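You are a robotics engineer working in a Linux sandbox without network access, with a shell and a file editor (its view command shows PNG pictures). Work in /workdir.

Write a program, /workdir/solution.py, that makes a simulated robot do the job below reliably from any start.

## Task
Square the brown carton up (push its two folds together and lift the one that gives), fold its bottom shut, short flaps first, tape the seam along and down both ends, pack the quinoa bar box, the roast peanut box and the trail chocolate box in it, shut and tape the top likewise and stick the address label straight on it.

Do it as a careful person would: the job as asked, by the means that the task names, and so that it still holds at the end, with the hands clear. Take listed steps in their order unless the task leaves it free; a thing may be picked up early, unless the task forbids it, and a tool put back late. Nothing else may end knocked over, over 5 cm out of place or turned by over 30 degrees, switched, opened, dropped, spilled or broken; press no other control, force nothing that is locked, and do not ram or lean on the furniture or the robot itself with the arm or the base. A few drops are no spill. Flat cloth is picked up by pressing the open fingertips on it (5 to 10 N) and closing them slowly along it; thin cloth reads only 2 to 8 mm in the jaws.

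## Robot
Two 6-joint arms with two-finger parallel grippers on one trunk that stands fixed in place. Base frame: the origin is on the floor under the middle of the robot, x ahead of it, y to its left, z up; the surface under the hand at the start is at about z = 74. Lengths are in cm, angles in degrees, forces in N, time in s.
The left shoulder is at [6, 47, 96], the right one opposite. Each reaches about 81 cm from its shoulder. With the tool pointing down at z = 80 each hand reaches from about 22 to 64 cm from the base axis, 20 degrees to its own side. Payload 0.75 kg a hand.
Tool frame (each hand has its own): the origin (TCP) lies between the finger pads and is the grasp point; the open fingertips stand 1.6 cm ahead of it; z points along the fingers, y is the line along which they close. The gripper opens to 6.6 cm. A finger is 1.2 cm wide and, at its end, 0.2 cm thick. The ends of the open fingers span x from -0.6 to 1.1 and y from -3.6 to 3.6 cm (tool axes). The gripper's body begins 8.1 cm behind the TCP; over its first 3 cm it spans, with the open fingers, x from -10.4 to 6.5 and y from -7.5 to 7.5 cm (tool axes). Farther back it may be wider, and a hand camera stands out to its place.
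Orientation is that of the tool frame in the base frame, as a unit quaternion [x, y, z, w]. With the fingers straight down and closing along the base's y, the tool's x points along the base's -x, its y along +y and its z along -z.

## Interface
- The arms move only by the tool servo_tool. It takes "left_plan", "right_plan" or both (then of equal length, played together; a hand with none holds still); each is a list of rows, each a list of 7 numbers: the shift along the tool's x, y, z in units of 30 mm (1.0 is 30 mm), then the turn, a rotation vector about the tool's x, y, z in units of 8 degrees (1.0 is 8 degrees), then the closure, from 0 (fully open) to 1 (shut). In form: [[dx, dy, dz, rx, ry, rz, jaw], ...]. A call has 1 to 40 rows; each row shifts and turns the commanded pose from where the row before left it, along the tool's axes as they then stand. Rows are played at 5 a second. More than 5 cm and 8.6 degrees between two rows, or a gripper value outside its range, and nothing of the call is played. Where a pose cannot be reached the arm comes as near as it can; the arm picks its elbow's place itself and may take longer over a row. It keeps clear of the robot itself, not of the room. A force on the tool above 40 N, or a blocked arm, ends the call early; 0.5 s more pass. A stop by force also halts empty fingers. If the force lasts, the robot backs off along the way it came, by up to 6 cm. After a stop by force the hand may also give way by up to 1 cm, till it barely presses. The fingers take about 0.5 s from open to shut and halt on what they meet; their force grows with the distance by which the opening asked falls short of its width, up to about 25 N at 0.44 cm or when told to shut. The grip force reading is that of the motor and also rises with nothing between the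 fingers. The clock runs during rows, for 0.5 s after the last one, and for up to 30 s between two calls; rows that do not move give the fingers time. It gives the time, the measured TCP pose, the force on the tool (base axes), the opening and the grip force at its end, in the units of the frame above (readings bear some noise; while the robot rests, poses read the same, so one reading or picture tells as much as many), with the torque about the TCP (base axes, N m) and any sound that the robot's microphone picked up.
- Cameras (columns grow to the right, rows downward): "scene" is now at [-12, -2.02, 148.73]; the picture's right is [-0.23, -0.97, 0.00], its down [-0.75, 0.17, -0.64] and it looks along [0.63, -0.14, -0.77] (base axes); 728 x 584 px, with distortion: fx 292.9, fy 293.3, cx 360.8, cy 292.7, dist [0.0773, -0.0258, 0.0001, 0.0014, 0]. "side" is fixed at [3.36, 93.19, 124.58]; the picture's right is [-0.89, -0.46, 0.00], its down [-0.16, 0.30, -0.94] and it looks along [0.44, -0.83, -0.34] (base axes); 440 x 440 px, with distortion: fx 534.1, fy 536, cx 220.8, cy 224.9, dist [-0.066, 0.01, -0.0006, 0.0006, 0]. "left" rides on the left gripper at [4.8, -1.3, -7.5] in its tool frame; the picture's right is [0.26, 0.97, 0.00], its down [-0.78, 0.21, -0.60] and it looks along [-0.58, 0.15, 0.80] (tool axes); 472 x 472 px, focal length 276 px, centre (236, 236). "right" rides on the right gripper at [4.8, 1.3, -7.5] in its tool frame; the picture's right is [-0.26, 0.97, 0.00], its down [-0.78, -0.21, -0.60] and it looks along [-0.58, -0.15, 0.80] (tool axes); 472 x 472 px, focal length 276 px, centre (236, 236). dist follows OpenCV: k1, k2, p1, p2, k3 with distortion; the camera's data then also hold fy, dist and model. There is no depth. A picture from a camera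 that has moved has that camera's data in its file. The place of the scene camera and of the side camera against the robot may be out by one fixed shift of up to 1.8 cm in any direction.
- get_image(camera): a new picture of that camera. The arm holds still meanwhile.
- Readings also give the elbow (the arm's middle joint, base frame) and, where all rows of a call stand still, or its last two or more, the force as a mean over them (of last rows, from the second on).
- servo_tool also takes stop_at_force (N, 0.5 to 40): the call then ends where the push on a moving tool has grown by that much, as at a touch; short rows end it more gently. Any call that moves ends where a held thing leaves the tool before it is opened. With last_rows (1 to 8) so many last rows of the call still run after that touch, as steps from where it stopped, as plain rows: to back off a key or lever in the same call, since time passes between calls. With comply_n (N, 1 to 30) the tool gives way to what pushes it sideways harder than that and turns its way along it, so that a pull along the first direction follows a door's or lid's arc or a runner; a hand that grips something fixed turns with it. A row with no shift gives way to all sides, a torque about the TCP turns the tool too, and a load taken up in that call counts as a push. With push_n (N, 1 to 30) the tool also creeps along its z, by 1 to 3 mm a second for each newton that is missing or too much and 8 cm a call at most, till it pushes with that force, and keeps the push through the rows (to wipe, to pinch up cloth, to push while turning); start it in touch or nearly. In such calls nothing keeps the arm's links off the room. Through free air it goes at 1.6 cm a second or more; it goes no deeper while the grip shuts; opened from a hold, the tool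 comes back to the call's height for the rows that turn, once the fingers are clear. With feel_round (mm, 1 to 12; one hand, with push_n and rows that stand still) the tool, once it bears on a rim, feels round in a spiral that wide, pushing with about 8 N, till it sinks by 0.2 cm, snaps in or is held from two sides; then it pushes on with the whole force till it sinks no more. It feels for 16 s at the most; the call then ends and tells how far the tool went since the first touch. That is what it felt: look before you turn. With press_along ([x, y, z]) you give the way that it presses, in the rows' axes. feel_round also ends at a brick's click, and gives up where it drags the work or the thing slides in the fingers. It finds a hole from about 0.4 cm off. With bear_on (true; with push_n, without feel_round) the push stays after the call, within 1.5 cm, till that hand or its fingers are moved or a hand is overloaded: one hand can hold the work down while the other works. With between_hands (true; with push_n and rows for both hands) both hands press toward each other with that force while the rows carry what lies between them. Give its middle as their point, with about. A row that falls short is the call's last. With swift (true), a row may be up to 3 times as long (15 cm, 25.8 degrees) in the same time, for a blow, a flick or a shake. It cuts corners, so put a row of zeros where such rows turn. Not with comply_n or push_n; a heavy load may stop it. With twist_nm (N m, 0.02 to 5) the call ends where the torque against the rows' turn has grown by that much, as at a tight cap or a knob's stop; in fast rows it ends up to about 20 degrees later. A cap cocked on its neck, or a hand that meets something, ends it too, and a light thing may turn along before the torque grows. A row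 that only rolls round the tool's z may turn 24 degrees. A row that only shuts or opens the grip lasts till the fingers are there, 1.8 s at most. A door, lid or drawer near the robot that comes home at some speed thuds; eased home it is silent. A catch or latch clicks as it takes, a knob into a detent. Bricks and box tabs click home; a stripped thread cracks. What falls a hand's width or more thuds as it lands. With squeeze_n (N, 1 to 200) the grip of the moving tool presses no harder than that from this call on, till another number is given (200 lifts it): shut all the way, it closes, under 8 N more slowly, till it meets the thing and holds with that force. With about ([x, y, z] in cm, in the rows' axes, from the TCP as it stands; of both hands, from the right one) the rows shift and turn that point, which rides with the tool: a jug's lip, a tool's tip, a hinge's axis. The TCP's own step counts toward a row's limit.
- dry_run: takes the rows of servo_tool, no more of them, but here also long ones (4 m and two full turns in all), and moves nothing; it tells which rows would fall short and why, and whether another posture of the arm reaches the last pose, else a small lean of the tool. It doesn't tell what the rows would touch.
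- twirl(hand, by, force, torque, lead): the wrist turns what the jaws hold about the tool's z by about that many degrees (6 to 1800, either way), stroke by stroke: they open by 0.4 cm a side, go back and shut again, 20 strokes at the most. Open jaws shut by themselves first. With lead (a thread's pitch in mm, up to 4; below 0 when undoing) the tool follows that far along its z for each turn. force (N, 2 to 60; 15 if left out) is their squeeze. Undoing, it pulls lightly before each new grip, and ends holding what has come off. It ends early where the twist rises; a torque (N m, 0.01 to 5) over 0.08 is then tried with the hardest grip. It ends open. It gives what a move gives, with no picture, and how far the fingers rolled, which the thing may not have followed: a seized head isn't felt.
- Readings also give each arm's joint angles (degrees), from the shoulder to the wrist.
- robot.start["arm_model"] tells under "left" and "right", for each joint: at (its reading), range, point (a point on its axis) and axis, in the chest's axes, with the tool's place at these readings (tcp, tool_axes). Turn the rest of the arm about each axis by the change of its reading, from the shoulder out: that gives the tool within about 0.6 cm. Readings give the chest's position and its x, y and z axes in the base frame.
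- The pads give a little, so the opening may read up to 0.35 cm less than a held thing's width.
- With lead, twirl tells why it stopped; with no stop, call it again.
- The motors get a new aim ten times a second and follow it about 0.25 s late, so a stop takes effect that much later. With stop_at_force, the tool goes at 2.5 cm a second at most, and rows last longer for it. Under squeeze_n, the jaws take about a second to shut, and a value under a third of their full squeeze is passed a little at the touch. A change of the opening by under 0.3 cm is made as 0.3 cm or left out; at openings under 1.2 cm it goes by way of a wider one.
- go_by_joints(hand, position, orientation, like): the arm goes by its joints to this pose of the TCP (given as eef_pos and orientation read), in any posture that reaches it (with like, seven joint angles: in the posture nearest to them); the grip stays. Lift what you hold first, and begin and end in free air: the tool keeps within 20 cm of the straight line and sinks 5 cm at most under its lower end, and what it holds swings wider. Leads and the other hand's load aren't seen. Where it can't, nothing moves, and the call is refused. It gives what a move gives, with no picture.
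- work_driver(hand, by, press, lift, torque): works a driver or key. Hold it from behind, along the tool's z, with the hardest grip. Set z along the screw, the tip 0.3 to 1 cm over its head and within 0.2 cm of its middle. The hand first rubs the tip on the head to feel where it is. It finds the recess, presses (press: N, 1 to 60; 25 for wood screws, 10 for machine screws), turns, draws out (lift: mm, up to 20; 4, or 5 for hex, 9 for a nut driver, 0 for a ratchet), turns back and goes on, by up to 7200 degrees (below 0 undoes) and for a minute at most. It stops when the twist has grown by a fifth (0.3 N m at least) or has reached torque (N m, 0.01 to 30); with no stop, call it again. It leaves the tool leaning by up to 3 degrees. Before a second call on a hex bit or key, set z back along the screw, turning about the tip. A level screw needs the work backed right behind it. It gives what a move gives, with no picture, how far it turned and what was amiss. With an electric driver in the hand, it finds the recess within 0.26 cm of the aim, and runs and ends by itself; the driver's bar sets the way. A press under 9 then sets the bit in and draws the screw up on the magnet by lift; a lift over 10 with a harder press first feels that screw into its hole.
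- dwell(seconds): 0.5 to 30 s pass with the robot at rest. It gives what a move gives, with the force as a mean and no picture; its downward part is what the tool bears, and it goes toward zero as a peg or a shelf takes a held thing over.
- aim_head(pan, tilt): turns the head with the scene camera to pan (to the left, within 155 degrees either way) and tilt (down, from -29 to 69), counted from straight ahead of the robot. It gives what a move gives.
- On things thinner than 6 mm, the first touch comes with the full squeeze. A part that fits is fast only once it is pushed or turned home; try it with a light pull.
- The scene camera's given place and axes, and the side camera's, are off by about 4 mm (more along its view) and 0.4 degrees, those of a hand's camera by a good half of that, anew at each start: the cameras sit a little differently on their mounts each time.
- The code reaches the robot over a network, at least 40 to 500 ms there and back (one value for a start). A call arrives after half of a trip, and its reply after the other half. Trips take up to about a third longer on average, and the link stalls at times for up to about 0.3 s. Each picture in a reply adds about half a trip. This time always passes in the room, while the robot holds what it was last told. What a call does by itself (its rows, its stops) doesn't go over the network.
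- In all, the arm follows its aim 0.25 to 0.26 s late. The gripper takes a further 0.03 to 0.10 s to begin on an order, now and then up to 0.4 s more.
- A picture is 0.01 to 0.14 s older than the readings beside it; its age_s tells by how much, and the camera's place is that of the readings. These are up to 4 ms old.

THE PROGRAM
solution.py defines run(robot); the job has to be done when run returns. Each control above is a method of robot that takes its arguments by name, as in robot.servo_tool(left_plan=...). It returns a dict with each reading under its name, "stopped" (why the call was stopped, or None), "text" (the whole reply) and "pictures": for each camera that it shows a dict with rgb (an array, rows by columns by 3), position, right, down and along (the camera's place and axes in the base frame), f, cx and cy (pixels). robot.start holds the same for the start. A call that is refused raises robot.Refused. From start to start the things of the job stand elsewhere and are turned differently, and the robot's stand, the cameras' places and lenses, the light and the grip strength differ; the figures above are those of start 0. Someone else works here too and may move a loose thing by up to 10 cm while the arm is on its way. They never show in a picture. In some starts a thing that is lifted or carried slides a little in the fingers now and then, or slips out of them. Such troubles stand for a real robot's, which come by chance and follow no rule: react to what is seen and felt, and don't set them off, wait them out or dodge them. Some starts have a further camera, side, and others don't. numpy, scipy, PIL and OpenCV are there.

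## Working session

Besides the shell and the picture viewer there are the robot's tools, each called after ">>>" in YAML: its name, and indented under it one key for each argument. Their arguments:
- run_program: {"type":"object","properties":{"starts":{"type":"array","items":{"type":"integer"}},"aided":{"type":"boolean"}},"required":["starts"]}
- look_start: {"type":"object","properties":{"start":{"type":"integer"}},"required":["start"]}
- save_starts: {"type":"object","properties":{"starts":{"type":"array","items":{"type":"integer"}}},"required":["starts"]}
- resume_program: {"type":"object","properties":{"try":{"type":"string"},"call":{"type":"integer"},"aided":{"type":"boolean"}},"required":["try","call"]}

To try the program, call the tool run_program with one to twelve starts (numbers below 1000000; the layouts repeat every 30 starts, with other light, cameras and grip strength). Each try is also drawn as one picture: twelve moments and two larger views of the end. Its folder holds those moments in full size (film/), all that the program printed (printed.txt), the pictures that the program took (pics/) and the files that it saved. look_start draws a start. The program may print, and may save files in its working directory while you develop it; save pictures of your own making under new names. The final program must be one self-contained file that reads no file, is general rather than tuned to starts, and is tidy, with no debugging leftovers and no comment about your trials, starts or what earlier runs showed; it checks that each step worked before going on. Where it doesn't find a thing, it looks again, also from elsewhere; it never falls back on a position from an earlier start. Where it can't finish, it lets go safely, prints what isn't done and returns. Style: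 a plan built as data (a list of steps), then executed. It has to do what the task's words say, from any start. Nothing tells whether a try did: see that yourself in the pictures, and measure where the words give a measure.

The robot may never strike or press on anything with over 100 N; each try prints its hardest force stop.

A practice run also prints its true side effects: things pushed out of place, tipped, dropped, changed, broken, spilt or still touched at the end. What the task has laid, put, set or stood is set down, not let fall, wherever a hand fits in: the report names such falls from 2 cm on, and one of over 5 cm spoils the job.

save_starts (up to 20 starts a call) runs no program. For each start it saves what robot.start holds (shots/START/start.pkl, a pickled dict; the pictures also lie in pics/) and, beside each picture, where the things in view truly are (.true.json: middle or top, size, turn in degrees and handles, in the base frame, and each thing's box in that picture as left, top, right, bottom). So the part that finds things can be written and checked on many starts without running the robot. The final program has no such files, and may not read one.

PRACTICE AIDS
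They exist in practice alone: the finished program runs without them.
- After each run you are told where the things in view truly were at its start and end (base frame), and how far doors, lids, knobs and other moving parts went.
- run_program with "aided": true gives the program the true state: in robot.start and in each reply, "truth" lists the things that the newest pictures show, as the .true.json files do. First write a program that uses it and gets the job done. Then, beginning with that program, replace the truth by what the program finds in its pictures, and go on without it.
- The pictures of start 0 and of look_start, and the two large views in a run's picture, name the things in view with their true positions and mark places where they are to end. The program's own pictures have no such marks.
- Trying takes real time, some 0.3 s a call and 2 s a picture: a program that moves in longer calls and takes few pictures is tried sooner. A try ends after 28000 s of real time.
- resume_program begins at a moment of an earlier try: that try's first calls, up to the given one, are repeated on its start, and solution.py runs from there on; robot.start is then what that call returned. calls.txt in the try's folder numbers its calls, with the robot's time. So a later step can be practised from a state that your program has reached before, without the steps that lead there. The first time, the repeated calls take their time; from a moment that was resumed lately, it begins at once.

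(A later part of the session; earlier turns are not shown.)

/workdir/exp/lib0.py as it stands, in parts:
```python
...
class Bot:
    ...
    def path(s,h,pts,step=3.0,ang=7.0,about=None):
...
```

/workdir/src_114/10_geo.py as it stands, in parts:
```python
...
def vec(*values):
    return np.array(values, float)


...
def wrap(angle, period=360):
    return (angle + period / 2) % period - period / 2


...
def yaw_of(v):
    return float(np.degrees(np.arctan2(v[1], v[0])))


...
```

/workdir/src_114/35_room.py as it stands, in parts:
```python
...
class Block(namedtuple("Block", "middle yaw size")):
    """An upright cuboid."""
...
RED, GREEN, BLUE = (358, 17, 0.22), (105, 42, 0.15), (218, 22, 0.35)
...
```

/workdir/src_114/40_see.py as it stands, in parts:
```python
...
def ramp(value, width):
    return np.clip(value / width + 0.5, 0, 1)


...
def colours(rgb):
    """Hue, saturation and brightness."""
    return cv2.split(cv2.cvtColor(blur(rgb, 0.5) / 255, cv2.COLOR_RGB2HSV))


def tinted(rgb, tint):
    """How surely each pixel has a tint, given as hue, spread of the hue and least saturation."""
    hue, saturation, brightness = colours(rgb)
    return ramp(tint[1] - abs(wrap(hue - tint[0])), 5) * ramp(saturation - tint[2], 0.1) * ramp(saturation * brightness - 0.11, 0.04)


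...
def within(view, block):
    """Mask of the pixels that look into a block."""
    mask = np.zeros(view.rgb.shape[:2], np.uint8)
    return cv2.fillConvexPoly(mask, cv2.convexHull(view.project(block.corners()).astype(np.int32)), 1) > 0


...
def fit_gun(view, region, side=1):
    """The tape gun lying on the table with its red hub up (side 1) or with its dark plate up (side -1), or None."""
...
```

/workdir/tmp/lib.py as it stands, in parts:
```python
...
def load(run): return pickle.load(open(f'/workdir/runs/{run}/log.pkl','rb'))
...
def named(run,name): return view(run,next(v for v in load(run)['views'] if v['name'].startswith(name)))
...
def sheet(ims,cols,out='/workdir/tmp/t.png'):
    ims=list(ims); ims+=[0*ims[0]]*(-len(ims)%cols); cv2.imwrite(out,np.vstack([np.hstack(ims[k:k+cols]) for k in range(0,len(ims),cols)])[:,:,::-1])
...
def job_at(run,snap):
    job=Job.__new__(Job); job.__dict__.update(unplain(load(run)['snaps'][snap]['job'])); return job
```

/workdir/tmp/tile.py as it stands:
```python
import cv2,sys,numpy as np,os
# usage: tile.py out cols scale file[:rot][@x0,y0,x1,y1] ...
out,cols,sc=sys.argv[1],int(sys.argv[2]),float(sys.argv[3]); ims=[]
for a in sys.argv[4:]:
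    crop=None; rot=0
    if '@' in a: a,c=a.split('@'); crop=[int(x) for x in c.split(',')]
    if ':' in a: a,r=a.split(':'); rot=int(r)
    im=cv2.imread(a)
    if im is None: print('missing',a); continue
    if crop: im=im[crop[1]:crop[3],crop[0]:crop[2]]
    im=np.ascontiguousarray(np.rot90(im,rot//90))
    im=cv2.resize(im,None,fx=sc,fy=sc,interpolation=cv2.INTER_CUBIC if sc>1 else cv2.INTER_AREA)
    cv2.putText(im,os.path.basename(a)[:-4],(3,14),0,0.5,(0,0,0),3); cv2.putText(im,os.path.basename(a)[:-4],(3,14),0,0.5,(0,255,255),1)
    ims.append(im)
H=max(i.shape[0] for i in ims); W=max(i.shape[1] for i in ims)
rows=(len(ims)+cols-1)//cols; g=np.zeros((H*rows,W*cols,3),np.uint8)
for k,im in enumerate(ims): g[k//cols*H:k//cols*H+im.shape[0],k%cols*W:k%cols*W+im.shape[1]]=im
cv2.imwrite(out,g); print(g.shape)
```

```bash
cd /workdir && sh tmp/brief.sh 114_start373 | tail -70; ls runs/114_start373/*.png | tail -34 | xargs -n1 basename | tr '\n' ' '; cat src/35_room.py src/37_poses.py
```

```text
#275 hold L lag[-0.1 -0.2 0.1] F[2. 0. 3.] R lag[-0.1 0.2 0.3] F[ 2. 2. -1.] T [52.3, -6.8, 86.6] 92.0 90 lb=54 rb=91 lw=88 fb=-10 bb=-10 rw=88
#279 carton [45. -7.2 86.5] yaw 91 wall 89 q 0.72 [-12. -11. 8. 52.] T [52.3, -6.8, 86.6] 92.0 90
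#279 -- 10 press the bottom's short flaps down
#291 hold L lag[ 0.4 0.7 -0.7] F[ 7. -16. 5.] R lag[ 0.4 -0.6 -0.6] F[ 3. 11. 7.] T [51.9, -6.6, 86.6] 92.0 90 rb=151 lb=152 lw=89 rw=89 fb=-10 bb=-10
#295 carton [44.7 -7.1 86.5] yaw 91 wall 90 q 0.68 [-12. -10. 8. 90.] T [52.1, -6.5, 86.6] 92.0 90
#295 -- 11 turn the carton for taping the bottom
#303 carton [ 42.4 -12.7 86.5] yaw 138 wall 88 q 0.65 [ -7. -10. 15. 96.] T [47.2, -6.4, 86.6] 139.0 90 bb=-10
#303 -- 12 fold the bottom's long flaps
#329 hold L lag[ 0.3 0.1 -0.6] F[ 4. -3. 15.] R lag[-0. -0. -0.1] F[-2. 1. 4.] T [47.2, -6.1, 86.6] 141.0 90 fb=90 bb=90 rb=91 lb=92 lw=88 bt=8 rw=88
#333 carton [ 42.8 -12.2 86.5] yaw 140 wall 87 q 0.61 [ 55. 52. -34. 94.] T [47.4, -5.9, 86.6] 141.0 90
#333 -- 13 tape the bottom
#348 (-13.8, 3.0, -11.0, -90.0) roller [-15.2 0. 3.3] true [-15.3 2.6 4. ] [-8. -0. -8.] 2.18 
#349 gauge [-1. 0.2 3.5] q 13
#350 (-13.3, -4.2, -21.0, -90.0) roller [-15. -0. -4.3] true [-14.7 -0.9 -4.5] [ 0. 1. -1.] 2.18 
#351 (-11.3, -4.2, -21.0, -90.0, 0.0) roller [-13. 0.2 -4.9] true [-12.7 -0.6 -5.1] [ 7. 0. -5.] 2.18 
#352 (-11.3, -4.2, -21.0, -90.0, 9.0) roller [-12.1 -0. -4.8] true [-11.9 -0.8 -5.1] [ 8. -3. -4.] 2.2 rip
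#353 (-11.3, -0.5, -21.0, -90.0, 0.0) roller [-13.1 0.1 -0.7] true [-12.7 -1.2 -1. ] [ 2. -0. -5.] 2.18 rip, rip
#354 (-11.8, 1.8, -10.5, -90.0) roller [-13.5 0.1 1.4] true [-12.9 -1.1 1.1] [ 6. 1. -2.] 2.18 
#356 (-10.2, 0.8, 0.0, 0.0, 0.0) roller [-10.3 -0.1 1.5] true [-10.1 -1.4 1.2] [ 6. 2. -4.] 2.18 
#357 gauge [ 0.3 -0.1 -0.4] q 13
#359 (-10.2, 0.8, 0.0, 0.0, 0.0) roller [-10.2 -0. 2. ] true [-9.8 -0.9 1.7] [-4. -1. -6.] 2.18 rip
#360 (-10.2, 0.0, 0.0, 0.0, 12.0) roller [-10.5 -0.4 1.4] true [-10. -0.9 1.2] [ 4. -0. 14.] 2.18 
#361 (-10.2, 0.0, 0.0, 0.0, 12.0) roller [-10.5 -0.4 1.4] true [-10. -0.9 1.2] [ 4. 1. 13.] 2.18 
#362 (-7.6, 0.0, 2.7, 0.0, 12.0) roller [-7.9 0.6 1.1] true [-7.2 0.1 1.2] [4. 0. 8.] 2.18 rip
#363 (-5.2, 0.0, 5.5, 0.0, 12.0) roller [-5.3 0.2 0.9] true [-4.8 -0.2 1.2] [4. 1. 7.] 2.18 rip
#364 (-2.8, 0.0, 8.3, 0.0, 12.0) roller [-2.8 -0.1 0.8] true [-2.2 -0.3 1.2] [4. 1. 6.] 2.18 rip
#366 gauge [ 0. 0.2 -0.1] q 13
#367 (-0.3, 0.0, 12.6, 0.0, 12.0) roller [-0.2 0. 0.7] true [ 0.5 -0.1 1.2] [3. 0. 6.] 2.18 rip
#368 (2.3, 0.0, 17.1, 0.0, 12.0) roller [2.1 0. 0.8] true [ 2.7 -0. 1.2] [-0. -2. 9.] 2.18 rip, rip
#369 (4.9, 0.0, 22.9, 0.0, 12.0) roller [ 4.7 -0.1 0.7] true [ 5.3 -0.1 1.2] [ 0. -3. 5.] 2.18 rip
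#370 (7.5, 0.0, 31.2, 0.0, 12.0) roller [ 7.7 -0.1 0.8] true [ 8.6 -0.1 1.1] [ 0. -3. 5.] 2.18 rip, rip
#371 (10.1, 0.0, 39.3, 0.0, 12.0) roller [10.3 -0.2 0.8] true [11. -0.2 1.2] [-1. -4. 3.] 2.19 rip
#372 (12.5, 0.0, 50.0) 0.5 roller [13.9 0.2 1. ] true [14.9 0.3 1.1] [-1. -5. -4.] 2.18 
#374 (12.2, 0.0, 56.0, 90.0) 0.5 roller [14. 0.3 -0.8] true [14.8 -0.1 -0.9] [-0. 5. -4.] 2.18 
#375 (11.8, -1.9, 62.0, 90.0) 0.5 roller [13.3 0.1 -1.6] true [14.1 -0. -1.8] [-1. -1. -2.] 2.18 
#376 (11.3, -1.9, 62.0, 90.0, 0.0) 0.5 roller [12.6 0.4 -1.8] true [13.3 0.1 -1.9] [ 0. -4. -4.] 2.18 
#377 (11.3, -1.9, 62.0, 90.0, 7.0) 0.5 roller [12.1 0.5 -1.9] true [13.3 0.4 -2.5] [-4. 0. -4.] 2.23 rip
#378 (11.3, -5.7, 62.0, 90.0, 0.0) 0.5 roller [12.4 0.3 -6.5] true [13.9 0.6 -7.2] [ 1. -1. -4.] 2.25 rip
#379 (11.8, -4.0, 36.0, 90.0) 0.5 roller [12.5 0.5 -4.4] true [14. 0.1 -4.5] [-1. -4. -4.] 2.22 snap
#380 (0.0, 8.0, 10.0) 0.5 roller [-0.3 0.5 9.1] true [ 0.7 -0.4 9.3] [-4. -3. -7.] 2.2 
#392 taped [0 0 0 0 0 0 0 0 0 0 0 1 1]
#394 taped [1 1 1 1 1 1 1 1 1 1 1 1 1]
#395 -- 14 turn the carton over
#406 carton [36.9 -8. 85.9] yaw -105 wall 86 q 0.23 [] T [46.1, -0.7, 85.4] -99.0 93
#409 carton [44.7 -8.6 85.4] yaw -100 wall 90 q 0.43 [] T [46.1, -0.7, 85.4] -99.0 93 rw=87 fb=90
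#412 carton [42.1 -7.2 85.4] yaw -103 wall 90 q 0.21 [] T [46.1, -0.7, 85.4] -99.0 93 rw=87 bb=90 fb=90 lb=91 lw=87
#413 TROUBLE the carton was not found [('carry', 'self.check_turned(stations[-1])'), ('check_turned', 'if self.find_carton().axes[2] @ goal.axes[2] < 
#420 carton [36.7 -8.1 86.1] yaw -105 wall 85 q 0.23 [] T [46.1, -0.7, 85.4] -99.0 93
#423 carton [35.1 -7. 86.2] yaw -100 wall 84 q 0.42 [] T [46.1, -0.7, 85.4] -99.0 93 rw=87
#426 carton [45. -8.1 85.9] yaw -119 wall 86 q 0.22 [] T [46.1, -0.7, 85.4] -99.0 93 rw=87 bb=90 fb=90 lb=91 lw=87
#427 TROUBLE the carton was not found [('carry_out', 'action(job, *arguments)'), ('turn_over', 'carton = self.find_carton()'), ('find_carton', 'self.c
#434 carton [45. -8.4 85.4] yaw -97 wall 90 q 0.22 [] T [46.1, -0.7, 85.4] -99.0 93
#437 carton [44.5 -8.6 85.5] yaw -101 wall 91 q 0.45 [] T [46.1, -0.7, 85.4] -99.0 93 rw=87
#441 TROUBLE the carton has slipped from the hands [('steps', 't = carry_out(job, actions)'), ('carry_out', 'action(job, *arguments)'), ('turn_over', 
#448 carton [42.9 -7.8 79.3] yaw -6 wall 93 q 0.31 [ 4. 16. 48. -4.] T [46.8, -0.4, 85.4] -97.0 93
#448 -- 15 spread the top flaps
#448 TROUBLE the left arm cannot reach that far [('steps', 't = carry_out(job, actions)'), ('carry_out', 'action(job, *arguments)'), ('bend', 'body.mo
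#455 carton [ 55.5 -12.1 79.3] yaw -10 wall 88 q 0.41 [ 92. -34. 57. 28.] T [46.8, -0.4, 85.4] -97.0 93
#463 carton [38.4 2.3 79.3] yaw -29 wall 90 q 0.30 [ 98. -34. 42. -0.] T [35.4, 6.7, 85.6] -154.0 94
#466 carton [48. 7. 79.3] yaw -20 wall 90 q 0.24 [46. 74. 28. -0.] T [35.4, 6.7, 85.6] -154.0 94 rw=87 fb=90 bb=90 lb=91 lw=87
#469 carton [37.4 -2. 79.3] yaw -24 wall 86 q 0.30 [18. 46. 48. 0.] T [35.4, 6.7, 85.6] -154.0 94 rw=87 bb=90 fb=90 lb=91 lw=87
#470 TROUBLE the carton was not found [('swing', 'if miss(*self.find_seam()) > slack:'), ('find_seam', 'if not (self.find_carton() if self.body.stirre
#477 carton [38.3 2.2 79.3] yaw -28 wall 90 q 0.28 [102. -34. 13. -0.] T [35.4, 6.7, 85.6] -154.0 94
#480 carton [48.9 6.1 79.3] yaw -20 wall 95 q 0.23 [ 11. 64. 81. -55.] T [35.4, 6.7, 85.6] -154.0 94 rw=87 fb=90 bb=90 lb=91 lw=87
#483 carton [36.1 -1.5 79.3] yaw -24 wall 100 q 0.28 [60. 50. 2. 0.] T [35.4, 6.7, 85.6] -155.0 94 rw=87 bb=90 fb=90 lb=91 lw=87
#484 TROUBLE the carton was not found [('swing', 'body, (rim, yaw) = self.body, self.find_seam()'), ('find_seam', 'if not (self.find_carton() if self.
#491 carton [38.3 2.3 79.3] yaw -28 wall 89 q 0.29 [94. 10. 12. 3.] T [35.4, 6.7, 85.6] -155.0 94
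#494 carton [ 53.6 -12.1 79.3] yaw 12 wall 88 q 0.27 [4. 0. 0. 0.] T [35.4, 6.7, 85.6] -155.0 94 rw=87 fb=90 bb=90 lb=91 lw=87
#497 carton [58.1 -8.4 79.3] yaw -21 wall 88 q 0.25 [-36. 16. -2. -42.] T [35.4, 6.7, 85.6] -155.0 94 rw=87 bb=90 fb=90 lb=91 lw=87
#498 TROUBLE the carton was not found [('swing', 'body, (rim, yaw) = self.body, self.find_seam()'), ('find_seam', 'if not (self.find_carton() if self.
396s.png 406s.png 407s.png 409l.png 412r.png 414strouble.png 420s.png 421s.png 423l.png 426r.png 428strouble.png 434s.png 435s.png 437l.png 442strouble.png 448s.png 449strouble.png 455s.png 463s.png 464s.png 466l.png 469r.png 471strouble.png 477s.png 478s.png 480l.png 483r.png 485strouble.png 491s.png 492s.png 494l.png 497r.png 499strouble.png film.png 
# ---------------------------------------------------------------- things and clearance

SQUARE = np.array([[-1, -1], [1, -1], [1, 1], [-1, 1]])


class Block(namedtuple("Block", "middle yaw size")):
    """An upright cuboid."""

    @property
    def axes(self):
        return turn(Z, self.yaw)

    def corners(self):
        signs = np.array([[x, y, z] for z in (-1, 1) for x, y in SQUARE])
        return self.middle + signs * self.size / 2 @ self.axes.T

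    def panels(self):
        return self.corners()[[[4, 5, 6, 7], [0, 1, 5, 4], [1, 2, 6, 5], [2, 3, 7, 6], [3, 0, 4, 7]], :]

    def distance(self, points):
        out = abs((points - self.middle) @ self.axes) - self.size / 2
        return np.linalg.norm(out.clip(0), axis=-1) + out.max(-1).clip(None, 0)


TABLETOP = Block(vec(60, 0, TABLE - 5), 0, vec(200, 300, 10))
TRUNK = Block(vec(8.3, 0, 78.5), 0, vec(20, 120, 10))


def hand_points(pose):
    """Points on the skin of a hand: fingers, rail, both cameras and the wrist."""
    points = [(0.2 + x * (0.6 + 0.2 * d), y * (pose.gap / 2 + 0.3 + 0.2 * d), TIP - d)
              for d in np.arange(0, 9.8, 0.8) for x in (-1, 0, 1) for y in (-1, 1)]
    for xs, ys, zs in (((-2, 2), np.linspace(-7.5, 7.5, 9), (-8.1, -11.1)), ((3.5, 6.5), (-3, 0, 3), (-7.2, -10)),
                       ((-6.5, -8.5, -10.4), (-2.2, 0, 2.2), (-8.1, -13)), ((-3, 3), (-3, 3), (-14, -17, -20, -23))):
        points += [(x, y, z) for x in xs for y in ys for z in zs]
    return pose.p + np.array(points) @ pose.axes.T


def clearance(poses, blocks):
    points = np.vstack([hand_points(pose) for pose in poses])
    return min(block.distance(points).min() for block in blocks)


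def reach(side, poses):
    return min(margin(side, *pose[:2]) for pose in poses)


def shifted(pose, by, gap=None):
    return Pose(pose.p + by, pose.axes, pose.gap if gap is None else gap)


def backed(pose, by, gap=None):
    return shifted(pose, -by * pose.axes[:, 2], gap)


def disc(centre, radius):
    return np.array([centre + radius * heading(angle) for angle in range(0, 360, 15)])


RED, GREEN, BLUE = (358, 17, 0.22), (105, 42, 0.15), (218, 22, 0.35)
BOXES = {"roast peanut box": (vec(7.5, 5.2, 4.0), RED), "quinoa bar box": (vec(9.0, 4.8, 3.8), GREEN),
         "trail chocolate box": (vec(10.0, 4.5, 3.0), BLUE)}
LABEL, FEEDER = vec(11.4, 7.6, 0), vec(11.8, 12, 7.5)

# The tape gun in its own axes: from the handle toward the roller, across, and along the roller.
GUN, GUN_GRIP, ROLLER, ROLLER_RADIUS = vec(30.7, 12.5, 5.8), vec(-4.3, -1.8, -1), vec(14.15, -5.05, 0), 1.2
HANDLE = Block(vec(-8.9, -1.75, 0), 0, vec(12.9, 2.2, 3)).corners()
HUB = disc(vec(3.45, 0.87, 2.5), 3.6)
ROLL = np.r_[disc(vec(3.45, 0.87, 2.4), 5.5), disc(vec(3.45, 0.87, -2.4), 5.5)]
PLATE = np.array([(u, v, -2.8) for u, v in ((-3.2, 1.2), (6.5, 1.2), (14.3, -5.2), (14.3, -6.3), (-3.2, -3.9))])
BAND = np.array([(u, v, w) for u, v in ((10.3, -0.6), (13.2, -6), (14.2, -6.3), (15.3, -5.3)) for w in (-2.4, 2.4)])


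def feeder_of(label):
    return Block(label.middle + label.axes @ vec(2.8, 0, -FEEDER[2] / 2), label.yaw, FEEDER)


LONG, WIDE, DEEP, FLAP, CARD = 22.0, 15.0, 10.0, 7.5, 0.35


class Carton(namedtuple("Carton", "middle axes wall flaps", defaults=(90, np.zeros(8)))):
    """The carton: its axes run along the seam, across the seam and toward the bottom.

    wall is the angle between its walls, 90 when square.  flaps are the angles by which the flaps are folded in:
    two long and two short ones at the bottom, then the same at the top.
    """

    @property
    def lying(self):
        return abs(self.axes[2, 1]) > 0.7

    @property
    def upper(self):
        """Which of the flaps are uppermost."""
        return np.repeat([self.axes[2, 2] > 0.7, self.axes[2, 2] < -0.7], 4)

    @property
    def seam(self):
        """The middle of the upper rim and the direction of the seam."""
        return self.middle + Z * DEEP / 2, wrap(yaw_of(self.axes[:, 0]) - 130, 180) + 130

    def block(self):
        yaw = yaw_of(self.axes[:, int(abs(self.axes[2, 0]) > 0.7)])
        corners = self.panels().reshape(-1, 3) @ turn(Z, yaw)
        return Block(turn(Z, yaw) @ (corners.min(0) + corners.max(0)) / 2, yaw, np.ptp(corners, axis=0))

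    def holds(self, pose):
        return Pose(self.middle + self.axes @ pose.p, self.axes @ pose.axes, pose.gap, self.axes @ pose.push)

    def panels(self):
        """The corners of the outer faces of its walls and flaps."""
        long, short = X * LONG / 2, heading(self.wall) * WIDE / 2
        halves, middles = np.array([long, -long, short, -short] * 2), np.array([-short, short, long, -long] * 2)
        out, up = unit(np.cross(halves, Z)), np.repeat([Z, -Z], 4, 0)
        angles = np.reshape(self.flaps, (8, 1))
        along, normals = up * cos(angles) - out * sin(angles), out * cos(angles) + up * sin(angles)
        centres = np.r_[middles[:4] + out[:4] * CARD, middles + up * DEEP / 2 + along * FLAP / 2 + normals * CARD]
        spans = np.stack([np.r_[halves[:4] + 0.2 * unit(halves[:4]), halves - 0.1 * unit(halves)],
                          np.r_[up[:4] * DEEP / 2, along * FLAP / 2]], 1)
        return self.middle + (centres[:, None] + SQUARE @ spans) @ self.axes.T

    def resting(self, place, lift=0.0):
        """The carton moved onto the table at a place."""
        lowest = self._replace(middle=np.zeros(3)).panels()[..., 2].min()
        return self._replace(middle=at_height(place, TABLE + lift - lowest))

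    def way_to(self, place, axes):
        """Stations from here to another place and turn, clear of the table."""
        spin = turn_of(axes @ self.axes.T)
        way = [self._replace(axes=turn(spin, t) @ self.axes).resting(self.middle + (place - self.middle) * t, 1.5)
               for t in np.linspace(0, 1, 9)]
        return [self, *way, way[-1].resting(place)]


# ---------------------------------------------------------------- hand poses

# A way to bear on a flap: whether it is a short one, the finger that bears (1 upper, -1 lower, 0 both abreast), the opening,
# and the fingers' pitch and their distance from the crease as the flap goes down.  Only the pads grip: a finger's back skids.
Touch = namedtuple("Touch", "short finger gap pitches levers")
HOOK = Touch(True, -1, 4.6, [50] * 4, [6] * 3)                      # folds with the lower pad
PROP = Touch(True, -1, OPEN, [55] * 4, [6] * 3)                     # backs the carton with the lower pad
TUCK = Touch(True, 0, OPEN, [15, 32, 45, 72], [6, 4.2, 3.6])        # presses a flap into the carton
ASTRIDE = Touch(False, 1, OPEN, [22, 53, 51, 51], [6, 4.6, 4.6])    # the lower finger ends on the wall and can brace it
POKE = Touch(False, 0, 0.0, [22, 31, 38, 38], [6, 4.6, 4.6])


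def flap_press(side, rim, yaw, touch):
    """How a hand folds the flap on its side: gives its pose as a function of the flap's angle."""
    out = heading(yaw if touch.short else yaw - 90) * (1 if side == "left" else -1)
    half, moment = (LONG / 2, 22) if touch.short else (WIDE / 2, 30)

    def press(skew, flip, angle, share=1.0, off=0.0, radius=None, brace=0.0):
        up, normal = Z * cos(angle) - out * sin(angle), out * cos(angle) + Z * sin(angle)
        pitch, lever = np.interp(angle, [0, 50, 90, 152], touch.pitches), np.interp(angle, [30, 100, 135], touch.levers)
        axes, lower = frame(heading(yaw_of(-out) + skew, pitch), x=-Z), heading(yaw_of(-out), pitch + 90)
        if touch.finger:
            axes = turn(lower, -skew) @ frame(heading(yaw_of(-out), pitch), y=flip * lower)
        tip = rim + out * half + up * (radius or lever) + normal * (CARD + off + 0.6 * abs(axes[:, 0] @ normal))
        push = (normal + Z * (0 if radius else 0.3 * max(cos(angle), 0))) * share * moment / lever + out * brace * moment / touch.levers[0]
        return tip_pose(tip + touch.finger * lower * touch.gap / 2, axes, touch.gap, -push)

    def room(style):
        stages = [(0, 0, 3), (0, 0, 0, 3), (25,), (50, 0, 2.5), (50,), (90,)] + [(152,)] * (touch is TUCK)
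        return min(reach(side, [press(*style, *stage) for stage in stages]), 7) - abs(style[0]) / 15

    return partial(press, *max(product((0,) if touch.short else range(0, 50, 5), (1, -1)), key=room))


def flap_pinch(side, rim, yaw, angle, flip, along=0.0, skew=0.0):
    """A hand pinching the edge of the long flap on one side."""
    out = heading(yaw - 90 if side == "left" else yaw + 90)
    up = Z * cos(angle) - out * sin(angle)
    return Pose(rim + out * (WIDE + CARD) / 2 + heading(yaw) * along + up * (FLAP - 2.2),
                frame(-up, x=flip * heading(yaw)) @ turn(Y, skew), 0.0)


def straddle(rim, yaw, up=0.0, force=0.0):
    """The left hand with a fingertip on each long flap."""
    return tip_pose(rim + heading(yaw) * 4 + Z * (0.75 + up), frame(heading(yaw + 180, 55), x=-Z), OPEN, -Z * force)


def steady(rim, yaw, up=0.0, force=0.0):
    """The left hand on the left flap, out of the tape gun's way."""
    poses = [tip_pose(rim + heading(yaw - 90) * 5.8 + heading(yaw) + Z * (0.8 + up), frame(heading(yaw + 90 + skew, 45), x=-Z), 0.0, -Z * force)
             for skew in (45, 35, 25, 15, 0)]
    return poses[max([0] + [k for k, pose in enumerate(poses) if reach("left", [shifted(pose, Z * (4 - up))]) > 6])]


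def handle_grip(spot, yaw, pitch, flip=1):
    """A hand that holds the tape gun's handle from above."""
    return Pose(spot, frame(heading(yaw, pitch), y=flip * heading(yaw + 90)), 0.0)


def label_grip(label, skew, up=0.0, gap=0.0):
    """The left hand pinching a label's near edge, lifted along the arc of peeling."""
    tip = label.middle + label.axes @ vec(1.2 - LABEL[0] / 2 + min(up, 6.5) ** 2 / 21, 1.5 * sin(skew), 0.3 + up)
    return tip_pose(tip, label.axes @ turn(Y, 17 + min(up, 4) * 2.5) @ frame(heading(-skew), y=-Z), gap)
```

```bash
cd /workdir && R=runs/114_start354; python3 tmp/tile.py tmp/a.png 2 1 $R/253s.png $R/246strouble.png && python3 tmp/tile.py tmp/b.png 2 1 $R/256l.png $R/259r.png; R=runs/114_start373; python3 tmp/tile.py tmp/c.png 2 2 $R/396s.png@200,130,560,400 $R/406s.png@200,130,560,400; R=runs/114_start73; python3 tmp/tile.py tmp/d.png 2 2 $R/559s.png@200,130,560,400 $R/606s.png@200,130,560,400
```

```text
(584, 1456, 3)
(472, 944, 3)
(540, 1440, 3)
(540, 1440, 3)
```

View /workdir/tmp/a.png

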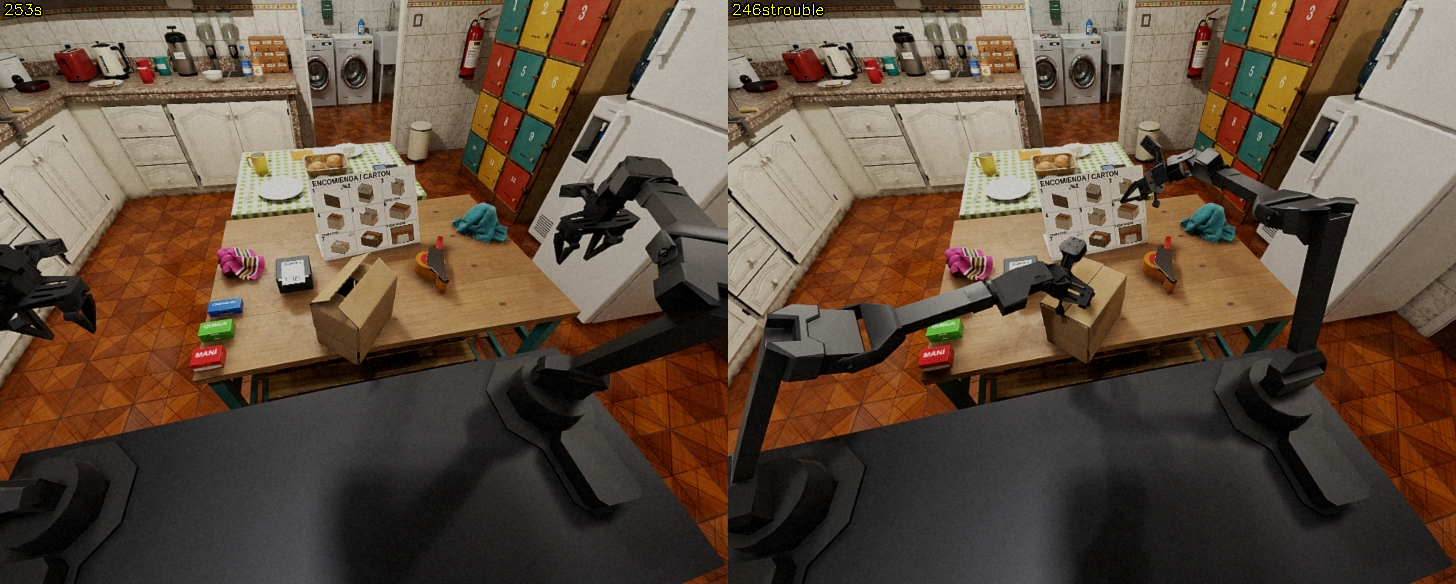

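View /workdir/tmp/c.png

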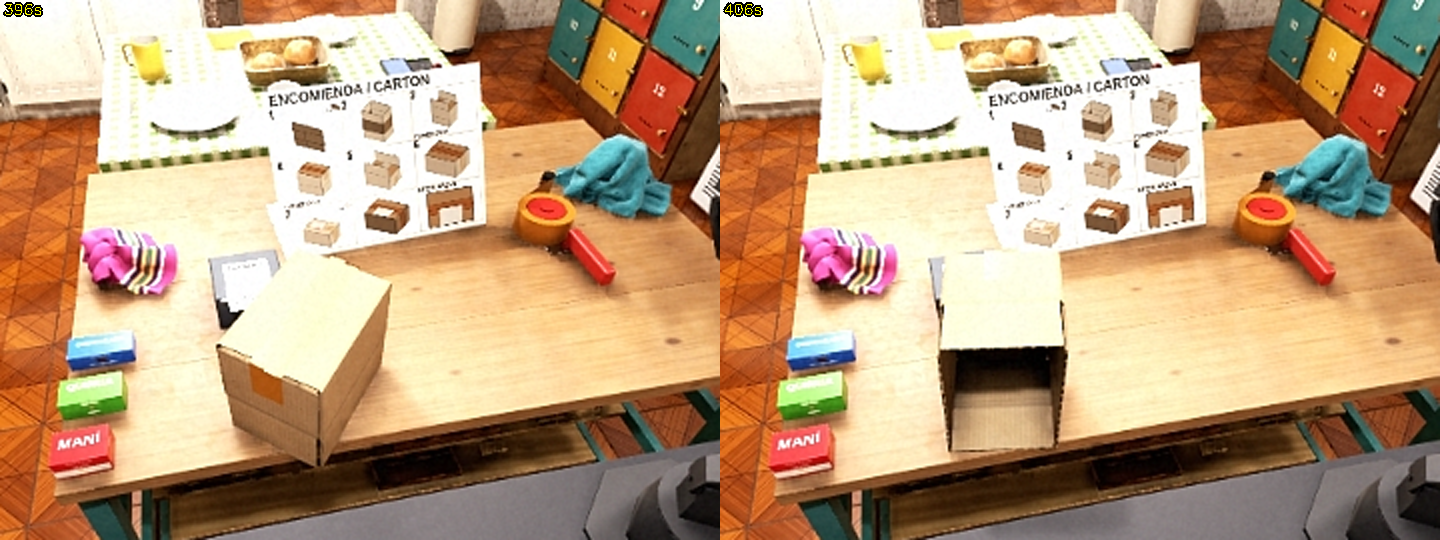

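View /workdir/tmp/d.png

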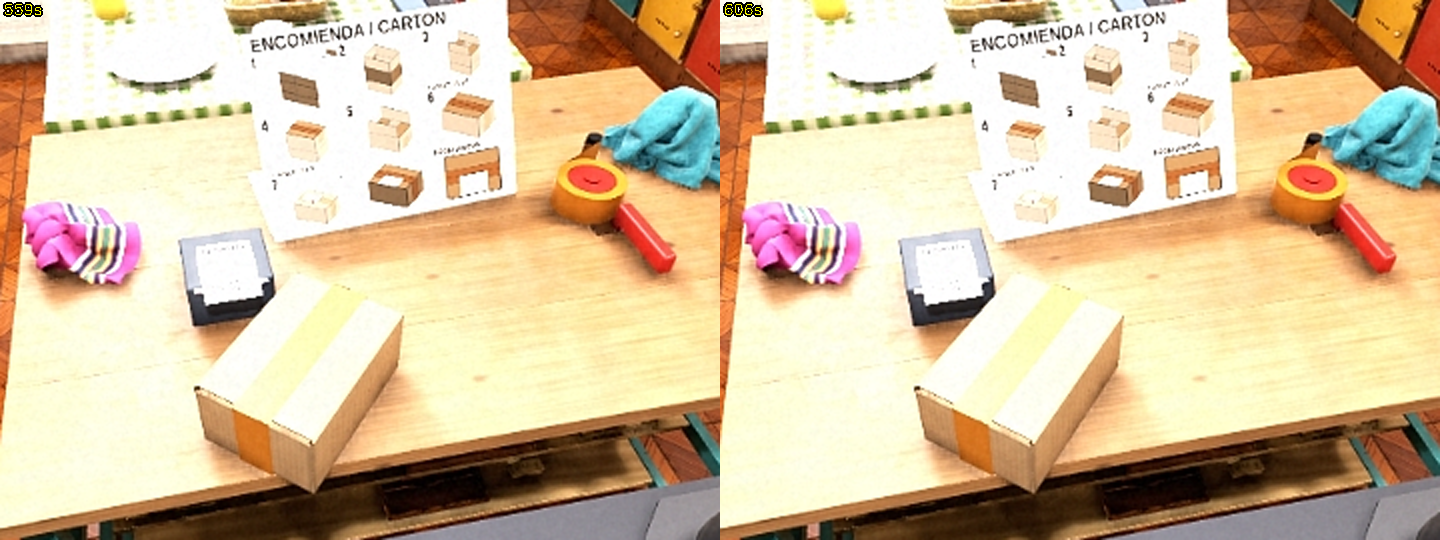

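```bash
cd /workdir && cat > tmp/q.py <<'E'
from lib import *
run='114_start354'; job=job_at(run,'13'); w=named(run,'253s')
print(job.corner, job.home)
region = within(w, Block(job.corner + vec(32, -70, 2), 0, vec(64, 96, 4)))
h,s,b=colours(w.rgb)
red=tinted(w.rgb,RED)*region; dark = ramp(0.18 - s*b, 0.06) * ramp(0.22 - abs(b - 0.36), 0.06) * region
print(w.rgb[250:280:3,438], b[250:280:3,438]*100)
ims=[w.rgb, np.dstack([red,dark,0*red])*255]
sheet([cv2.resize(i[215:315,390:490].astype(np.uint8),None,fx=6,fy=6,interpolation=cv2.INTER_NEAREST) for i in ims],2)
bf=best_fit
def best_fit2(*a):
    r=bf(*a); print(r); return r
import lib; lib.best_fit=best_fit2
for side in (1,-1): print(fit_gun(w,region,side))
print(w.meta.keys())
E
python3 tmp/q.py; cat src/dev_post.py | head -80
```

```text
[32.5 35.8 74. ] Block(middle=array([ 56.4, -55.6,  76.9]), yaw=np.float64(10.399999999999999), size=array([30.7, 12.5,  5.8]))
[[ 68  48  40]
 [ 56  50  37]
 [ 63  51  40]
 [ 68  57  48]
 [ 59  48  37]
 [ 63  55  44]
 [ 67  56  48]
 [ 72  61  52]
 [107  85  69]
 [ 58  26   5]] [26.9 22.3 24.5 26.1 23.5 24.9 26.5 27.8 39.3 24.9]
(np.float64(-9.775900004312863), Block(middle=array([ 71.4, -52.9,  76.9]), yaw=np.float64(149.2), size=array([30.7, 12.5,  5.8])))
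None
(np.float64(24.152076761907946), Block(middle=array([ 65.5, -45.8,  76.9]), yaw=np.float64(151.2), size=array([30.7, 12.5,  5.8])))
None
dict_keys(['name', 'step', 'origin', 'axes', 'matrix', 'dist', 'truth', 'side', 'lever', 'q', 'gap', 'world'])

_look = Job.look
def look(s, arm=None, tag=''):
    v = _look(s, arm); r = s.robot; name = '%03d%s%s.png' % (r.n, 's' if arm is None else arm.side[0], tag)
    cv2.imwrite(name, v.rgb[:, :, ::-1])
    r.views.append(dict(name=name, step=r.step, origin=v.origin, axes=v.axes, matrix=v.matrix, dist=v.dist, truth=r.fresh, side=arm and arm.side, lever=s.right.lever,
                        q={a.side: a.q + a.zero for a in s.body.arms}, gap={a.side: a.opening for a in s.body.arms}, world=plain(s.__dict__)))
    return v
Job.look = look
def plain(d):
    f = lambda v: (type(v).__name__, *map(f, v)) if hasattr(v, '_fields') else {k: f(x) for k, x in v.items()} if isinstance(v, dict) else [f(x) for x in v] if isinstance(v, list) else v.copy() if isinstance(v, np.ndarray) else v
    return {k: f(v) for k, v in d.items() if k not in ('robot', 'body', 'left', 'right', 'put_back')}
def unplain(d):
    f = lambda v: globals()[v[0]](*map(f, v[1:])) if isinstance(v, tuple) and v and isinstance(v[0], str) and v[0][0].isupper() else {k: f(x) for k, x in v.items()} if isinstance(v, dict) else [f(x) for x in v] if isinstance(v, list) else v
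    return {k: f(v) for k, v in d.items()}
def snap(s, name):
    r = s.robot; r.snaps[name] = dict(n=r.n, job=plain(s.__dict__), arms=[plain(a.__dict__) for a in s.body.arms], T=dict(r.T), reading=r.log[-1]['r'] if r.log else SNAP and SNAP['reading'])
NOTES = open('notes.txt', 'w')
def say(*a): print('#%d' % JOB.robot.n, *a, file=NOTES, flush=True)
def arms(s): return ' '.join('%s lag%s F%s' % (a.side[0].upper(), a.lag, a.force.round()) for a in s.body.arms)
def truth(s):
    F = s.robot.fresh; c = F.get('brown carton')
    return '' if not c else ' '.join(map(str, ['T', c['centre'], c['yaw'], c['tilt'], *['%s%s=%.0f' % (k[0], k.split()[1][0], v['now']) for k, v in F.items() if 'now' in v and abs(v['now']) > 2.5 and k != 'back wall']]))
def hook(cls, name, after=None, before=None):
    old = globals()[name] if cls is None else getattr(cls, name)
    def new(*a, **k):
        if before: before(*a, **k)
        r = old(*a, **k)
        if after: after(r, *a)
        return r
    new.__name__ = name
    globals().__setitem__(name, new) if cls is None else setattr(cls, name, new)
def roller(job):
    rim, yaw = job.carton.seam; a = job.right; P = a.pose; o = 'roller %s' % ((P.p + P.axes @ a.lever - rim - Z * CARD) @ turn(Z, yaw)); g = job.robot.fresh.get('red tape gun')
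    if g:
        m = vec(*g['centre']); d = m - g['handles'][0]; w = unit(np.cross(d, -P.axes[:, 1])); u = turn(w, -10.55) @ unit(d)
        o += ' true %s' % ((m + 14.15 * u - 5.05 * np.cross(w, u) - rim - Z * CARD) @ turn(Z, yaw))
    return o
HEARD = [0]
def rolled(_, run, *spots):
    if PICS > 1: JOB.look(None, 'roll')
    S = [e['r'].get('heard') for e in JOB.robot.log]; say('  ', tuple(round(float(x), 1) for x in spots[-1]), run.trim or '', roller(JOB), run.arm.force.round(), run.arm.opening, ' '.join(x for x in S[HEARD[0]:] if x)); HEARD[0] = len(S)
PICS = 0
hook(None, 'fit_carton', lambda r, *a: say('carton', r[0].middle, 'yaw %.0f wall %.0f q %.2f' % (r[0].block().yaw, r[0].wall, r[1]), r[0].flaps[r[0].upper].round(), truth(JOB)))
hook(None, 'fit_held_gun', lambda r, v, m, A: say('   gauge', (r[0] + r[1] @ ROLLER - m - A @ ROLLER) @ A, 'q %.0f' % r[2]))
hook(None, 'taped', lambda r, *a: say('taped', r.astype(int)))
hook(None, 'solve_errors', lambda r, *a: say('cal', r[1:]))
hook(TapeRun, 'go', rolled); hook(TapeRun, 'steer', rolled)
hook(Body, 'wait', None, lambda *a: (PICS and JOB.look(None, 'hold'), say('  hold', arms(JOB), truth(JOB))))
_init = Trouble.__init__
def tinit(s, m): _init(s, m); say('TROUBLE', m, [(f.name, f.line[:60]) for f in traceback.extract_stack()[-5:-2]], arms(JOB)); print('#%d' % JOB.robot.n, JOB.robot.step, 'TROUBLE', m[:150]); 'FAKE' in globals() or JOB.look(None, 'trouble')
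Trouble.__init__ = tinit
def steps(job, first=0, last=99):
    for k, (what, actions) in list(enumerate(plan()))[first:last + 1]:
        snap(job, str(k)); job.robot.step = '%d %s' % (k, actions[-1][0].__name__); say('--', k, what)
        t = carry_out(job, actions)
        if t is not None: print('GAVE UP', what, t); return False
    return True
def run(robot):
    global JOB
    if SNAP: robot.start = {**SNAP['reading'], **robot.start}
    r = Proxy(robot, SNAP['n'] if SNAP else 0); JOB = job = Job(r); r.arms = job.body.arms
    if SNAP:
        job.__dict__.update(unplain(SNAP['job'])); r.T = {**SNAP['T'], **r.T}
        for a, d in zip(job.body.arms, SNAP['arms']): a.__dict__.update(unplain(d))
    try:
        dev(job)
    except Exception:
        tb = traceback.extract_tb(sys.exc_info()[2]); print('>> #%d' % r.n, repr(sys.exc_info()[1]), [(f.name, f.lineno) for f in tb[3:]], tb[-1].line[:150])
    snap(job, 'end'); r.save(); print('end at call', r.n, r.step)
```

View /workdir/tmp/t.png

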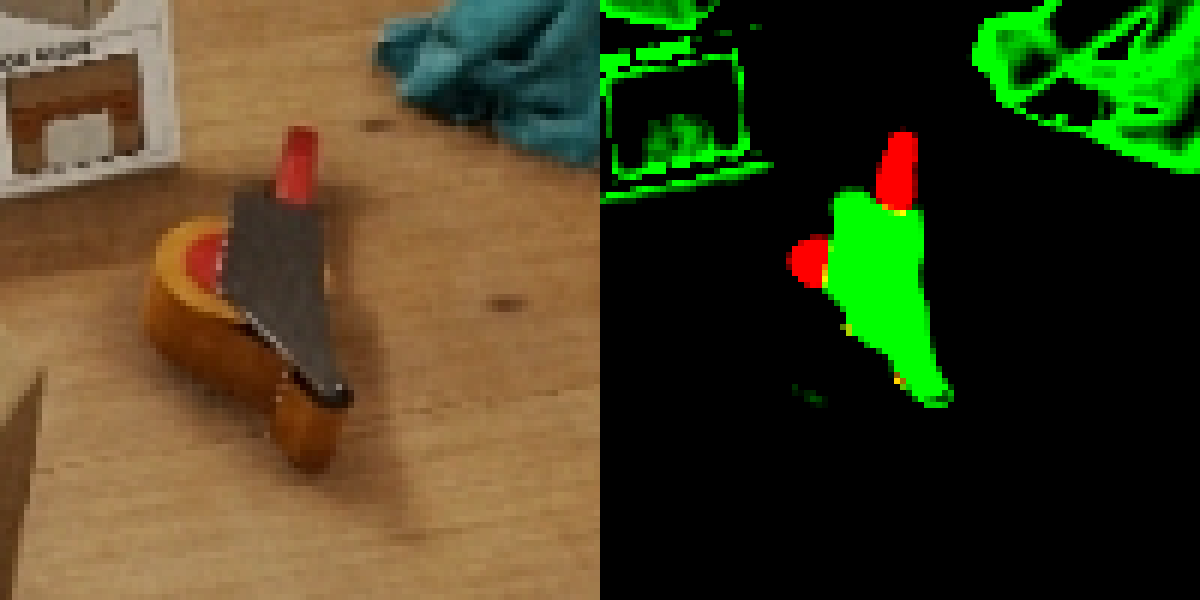

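```bash
cd /workdir && cat > tmp/gath.py <<'E'
from lib import *
out=[]
for d in sorted(glob.glob('/workdir/runs/*/log.pkl')):
    run=d.split('/')[-2]
    if int(run.split('_')[0])<60: continue
    try: L=load(run)
    except Exception as e: continue
    for v in L['views']:
        if 'world' in v and os.path.exists(f'/workdir/runs/{run}/'+v['name']): out.append((run,v))
pickle.dump(out,open('/workdir/tmp/allviews.pkl','wb')); print(len(out), len({r for r,_ in out}))
seen=set()
for run,v in out:
    g=(v['truth'] or {}).get('red tape gun')
    if g and v['side'] is None and g['centre'][2]<80:
        d=vec(*g['centre'])-g['handles'][0]; y=yaw_of(d)
        if abs(wrap(y-15))>40 or abs(g['tilt'])>100:
            k=(run,round(y/10))
            if k not in seen: seen.add(k); print(run,v['name'],g['centre'],round(y),g['tilt'])
E
time python3 tmp/gath.py; nproc
```

```text
7487 101
065_start0 257sshut.png [63.2, -38.7, 78.9] 92 90
084_start13 324s.png [56.3, -48.3, 76.7] 156 176
084_start13 332strouble.png [28.1, -64.7, 65.6] 140 107
084_start13 337strouble.png [30.9, -65.6, 68.9] 80 88
084_start13 342strouble.png [30.4, -64.2, 68.7] 73 86
085_start13 324s.png [56.3, -48.3, 76.7] 156 176
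086_start13 324s.png [56.3, -48.3, 76.7] 156 176
087_start13 324s.png [56.3, -48.3, 76.7] 156 176
087_start13 385strouble.png [67.0, -35.0, 76.8] 64 174
113_start63 490strouble.png [66.6, -38.6, 76.9] 136 0
2
real	0m4.073s
user	0m3.863s
sys	0m0.176s
```

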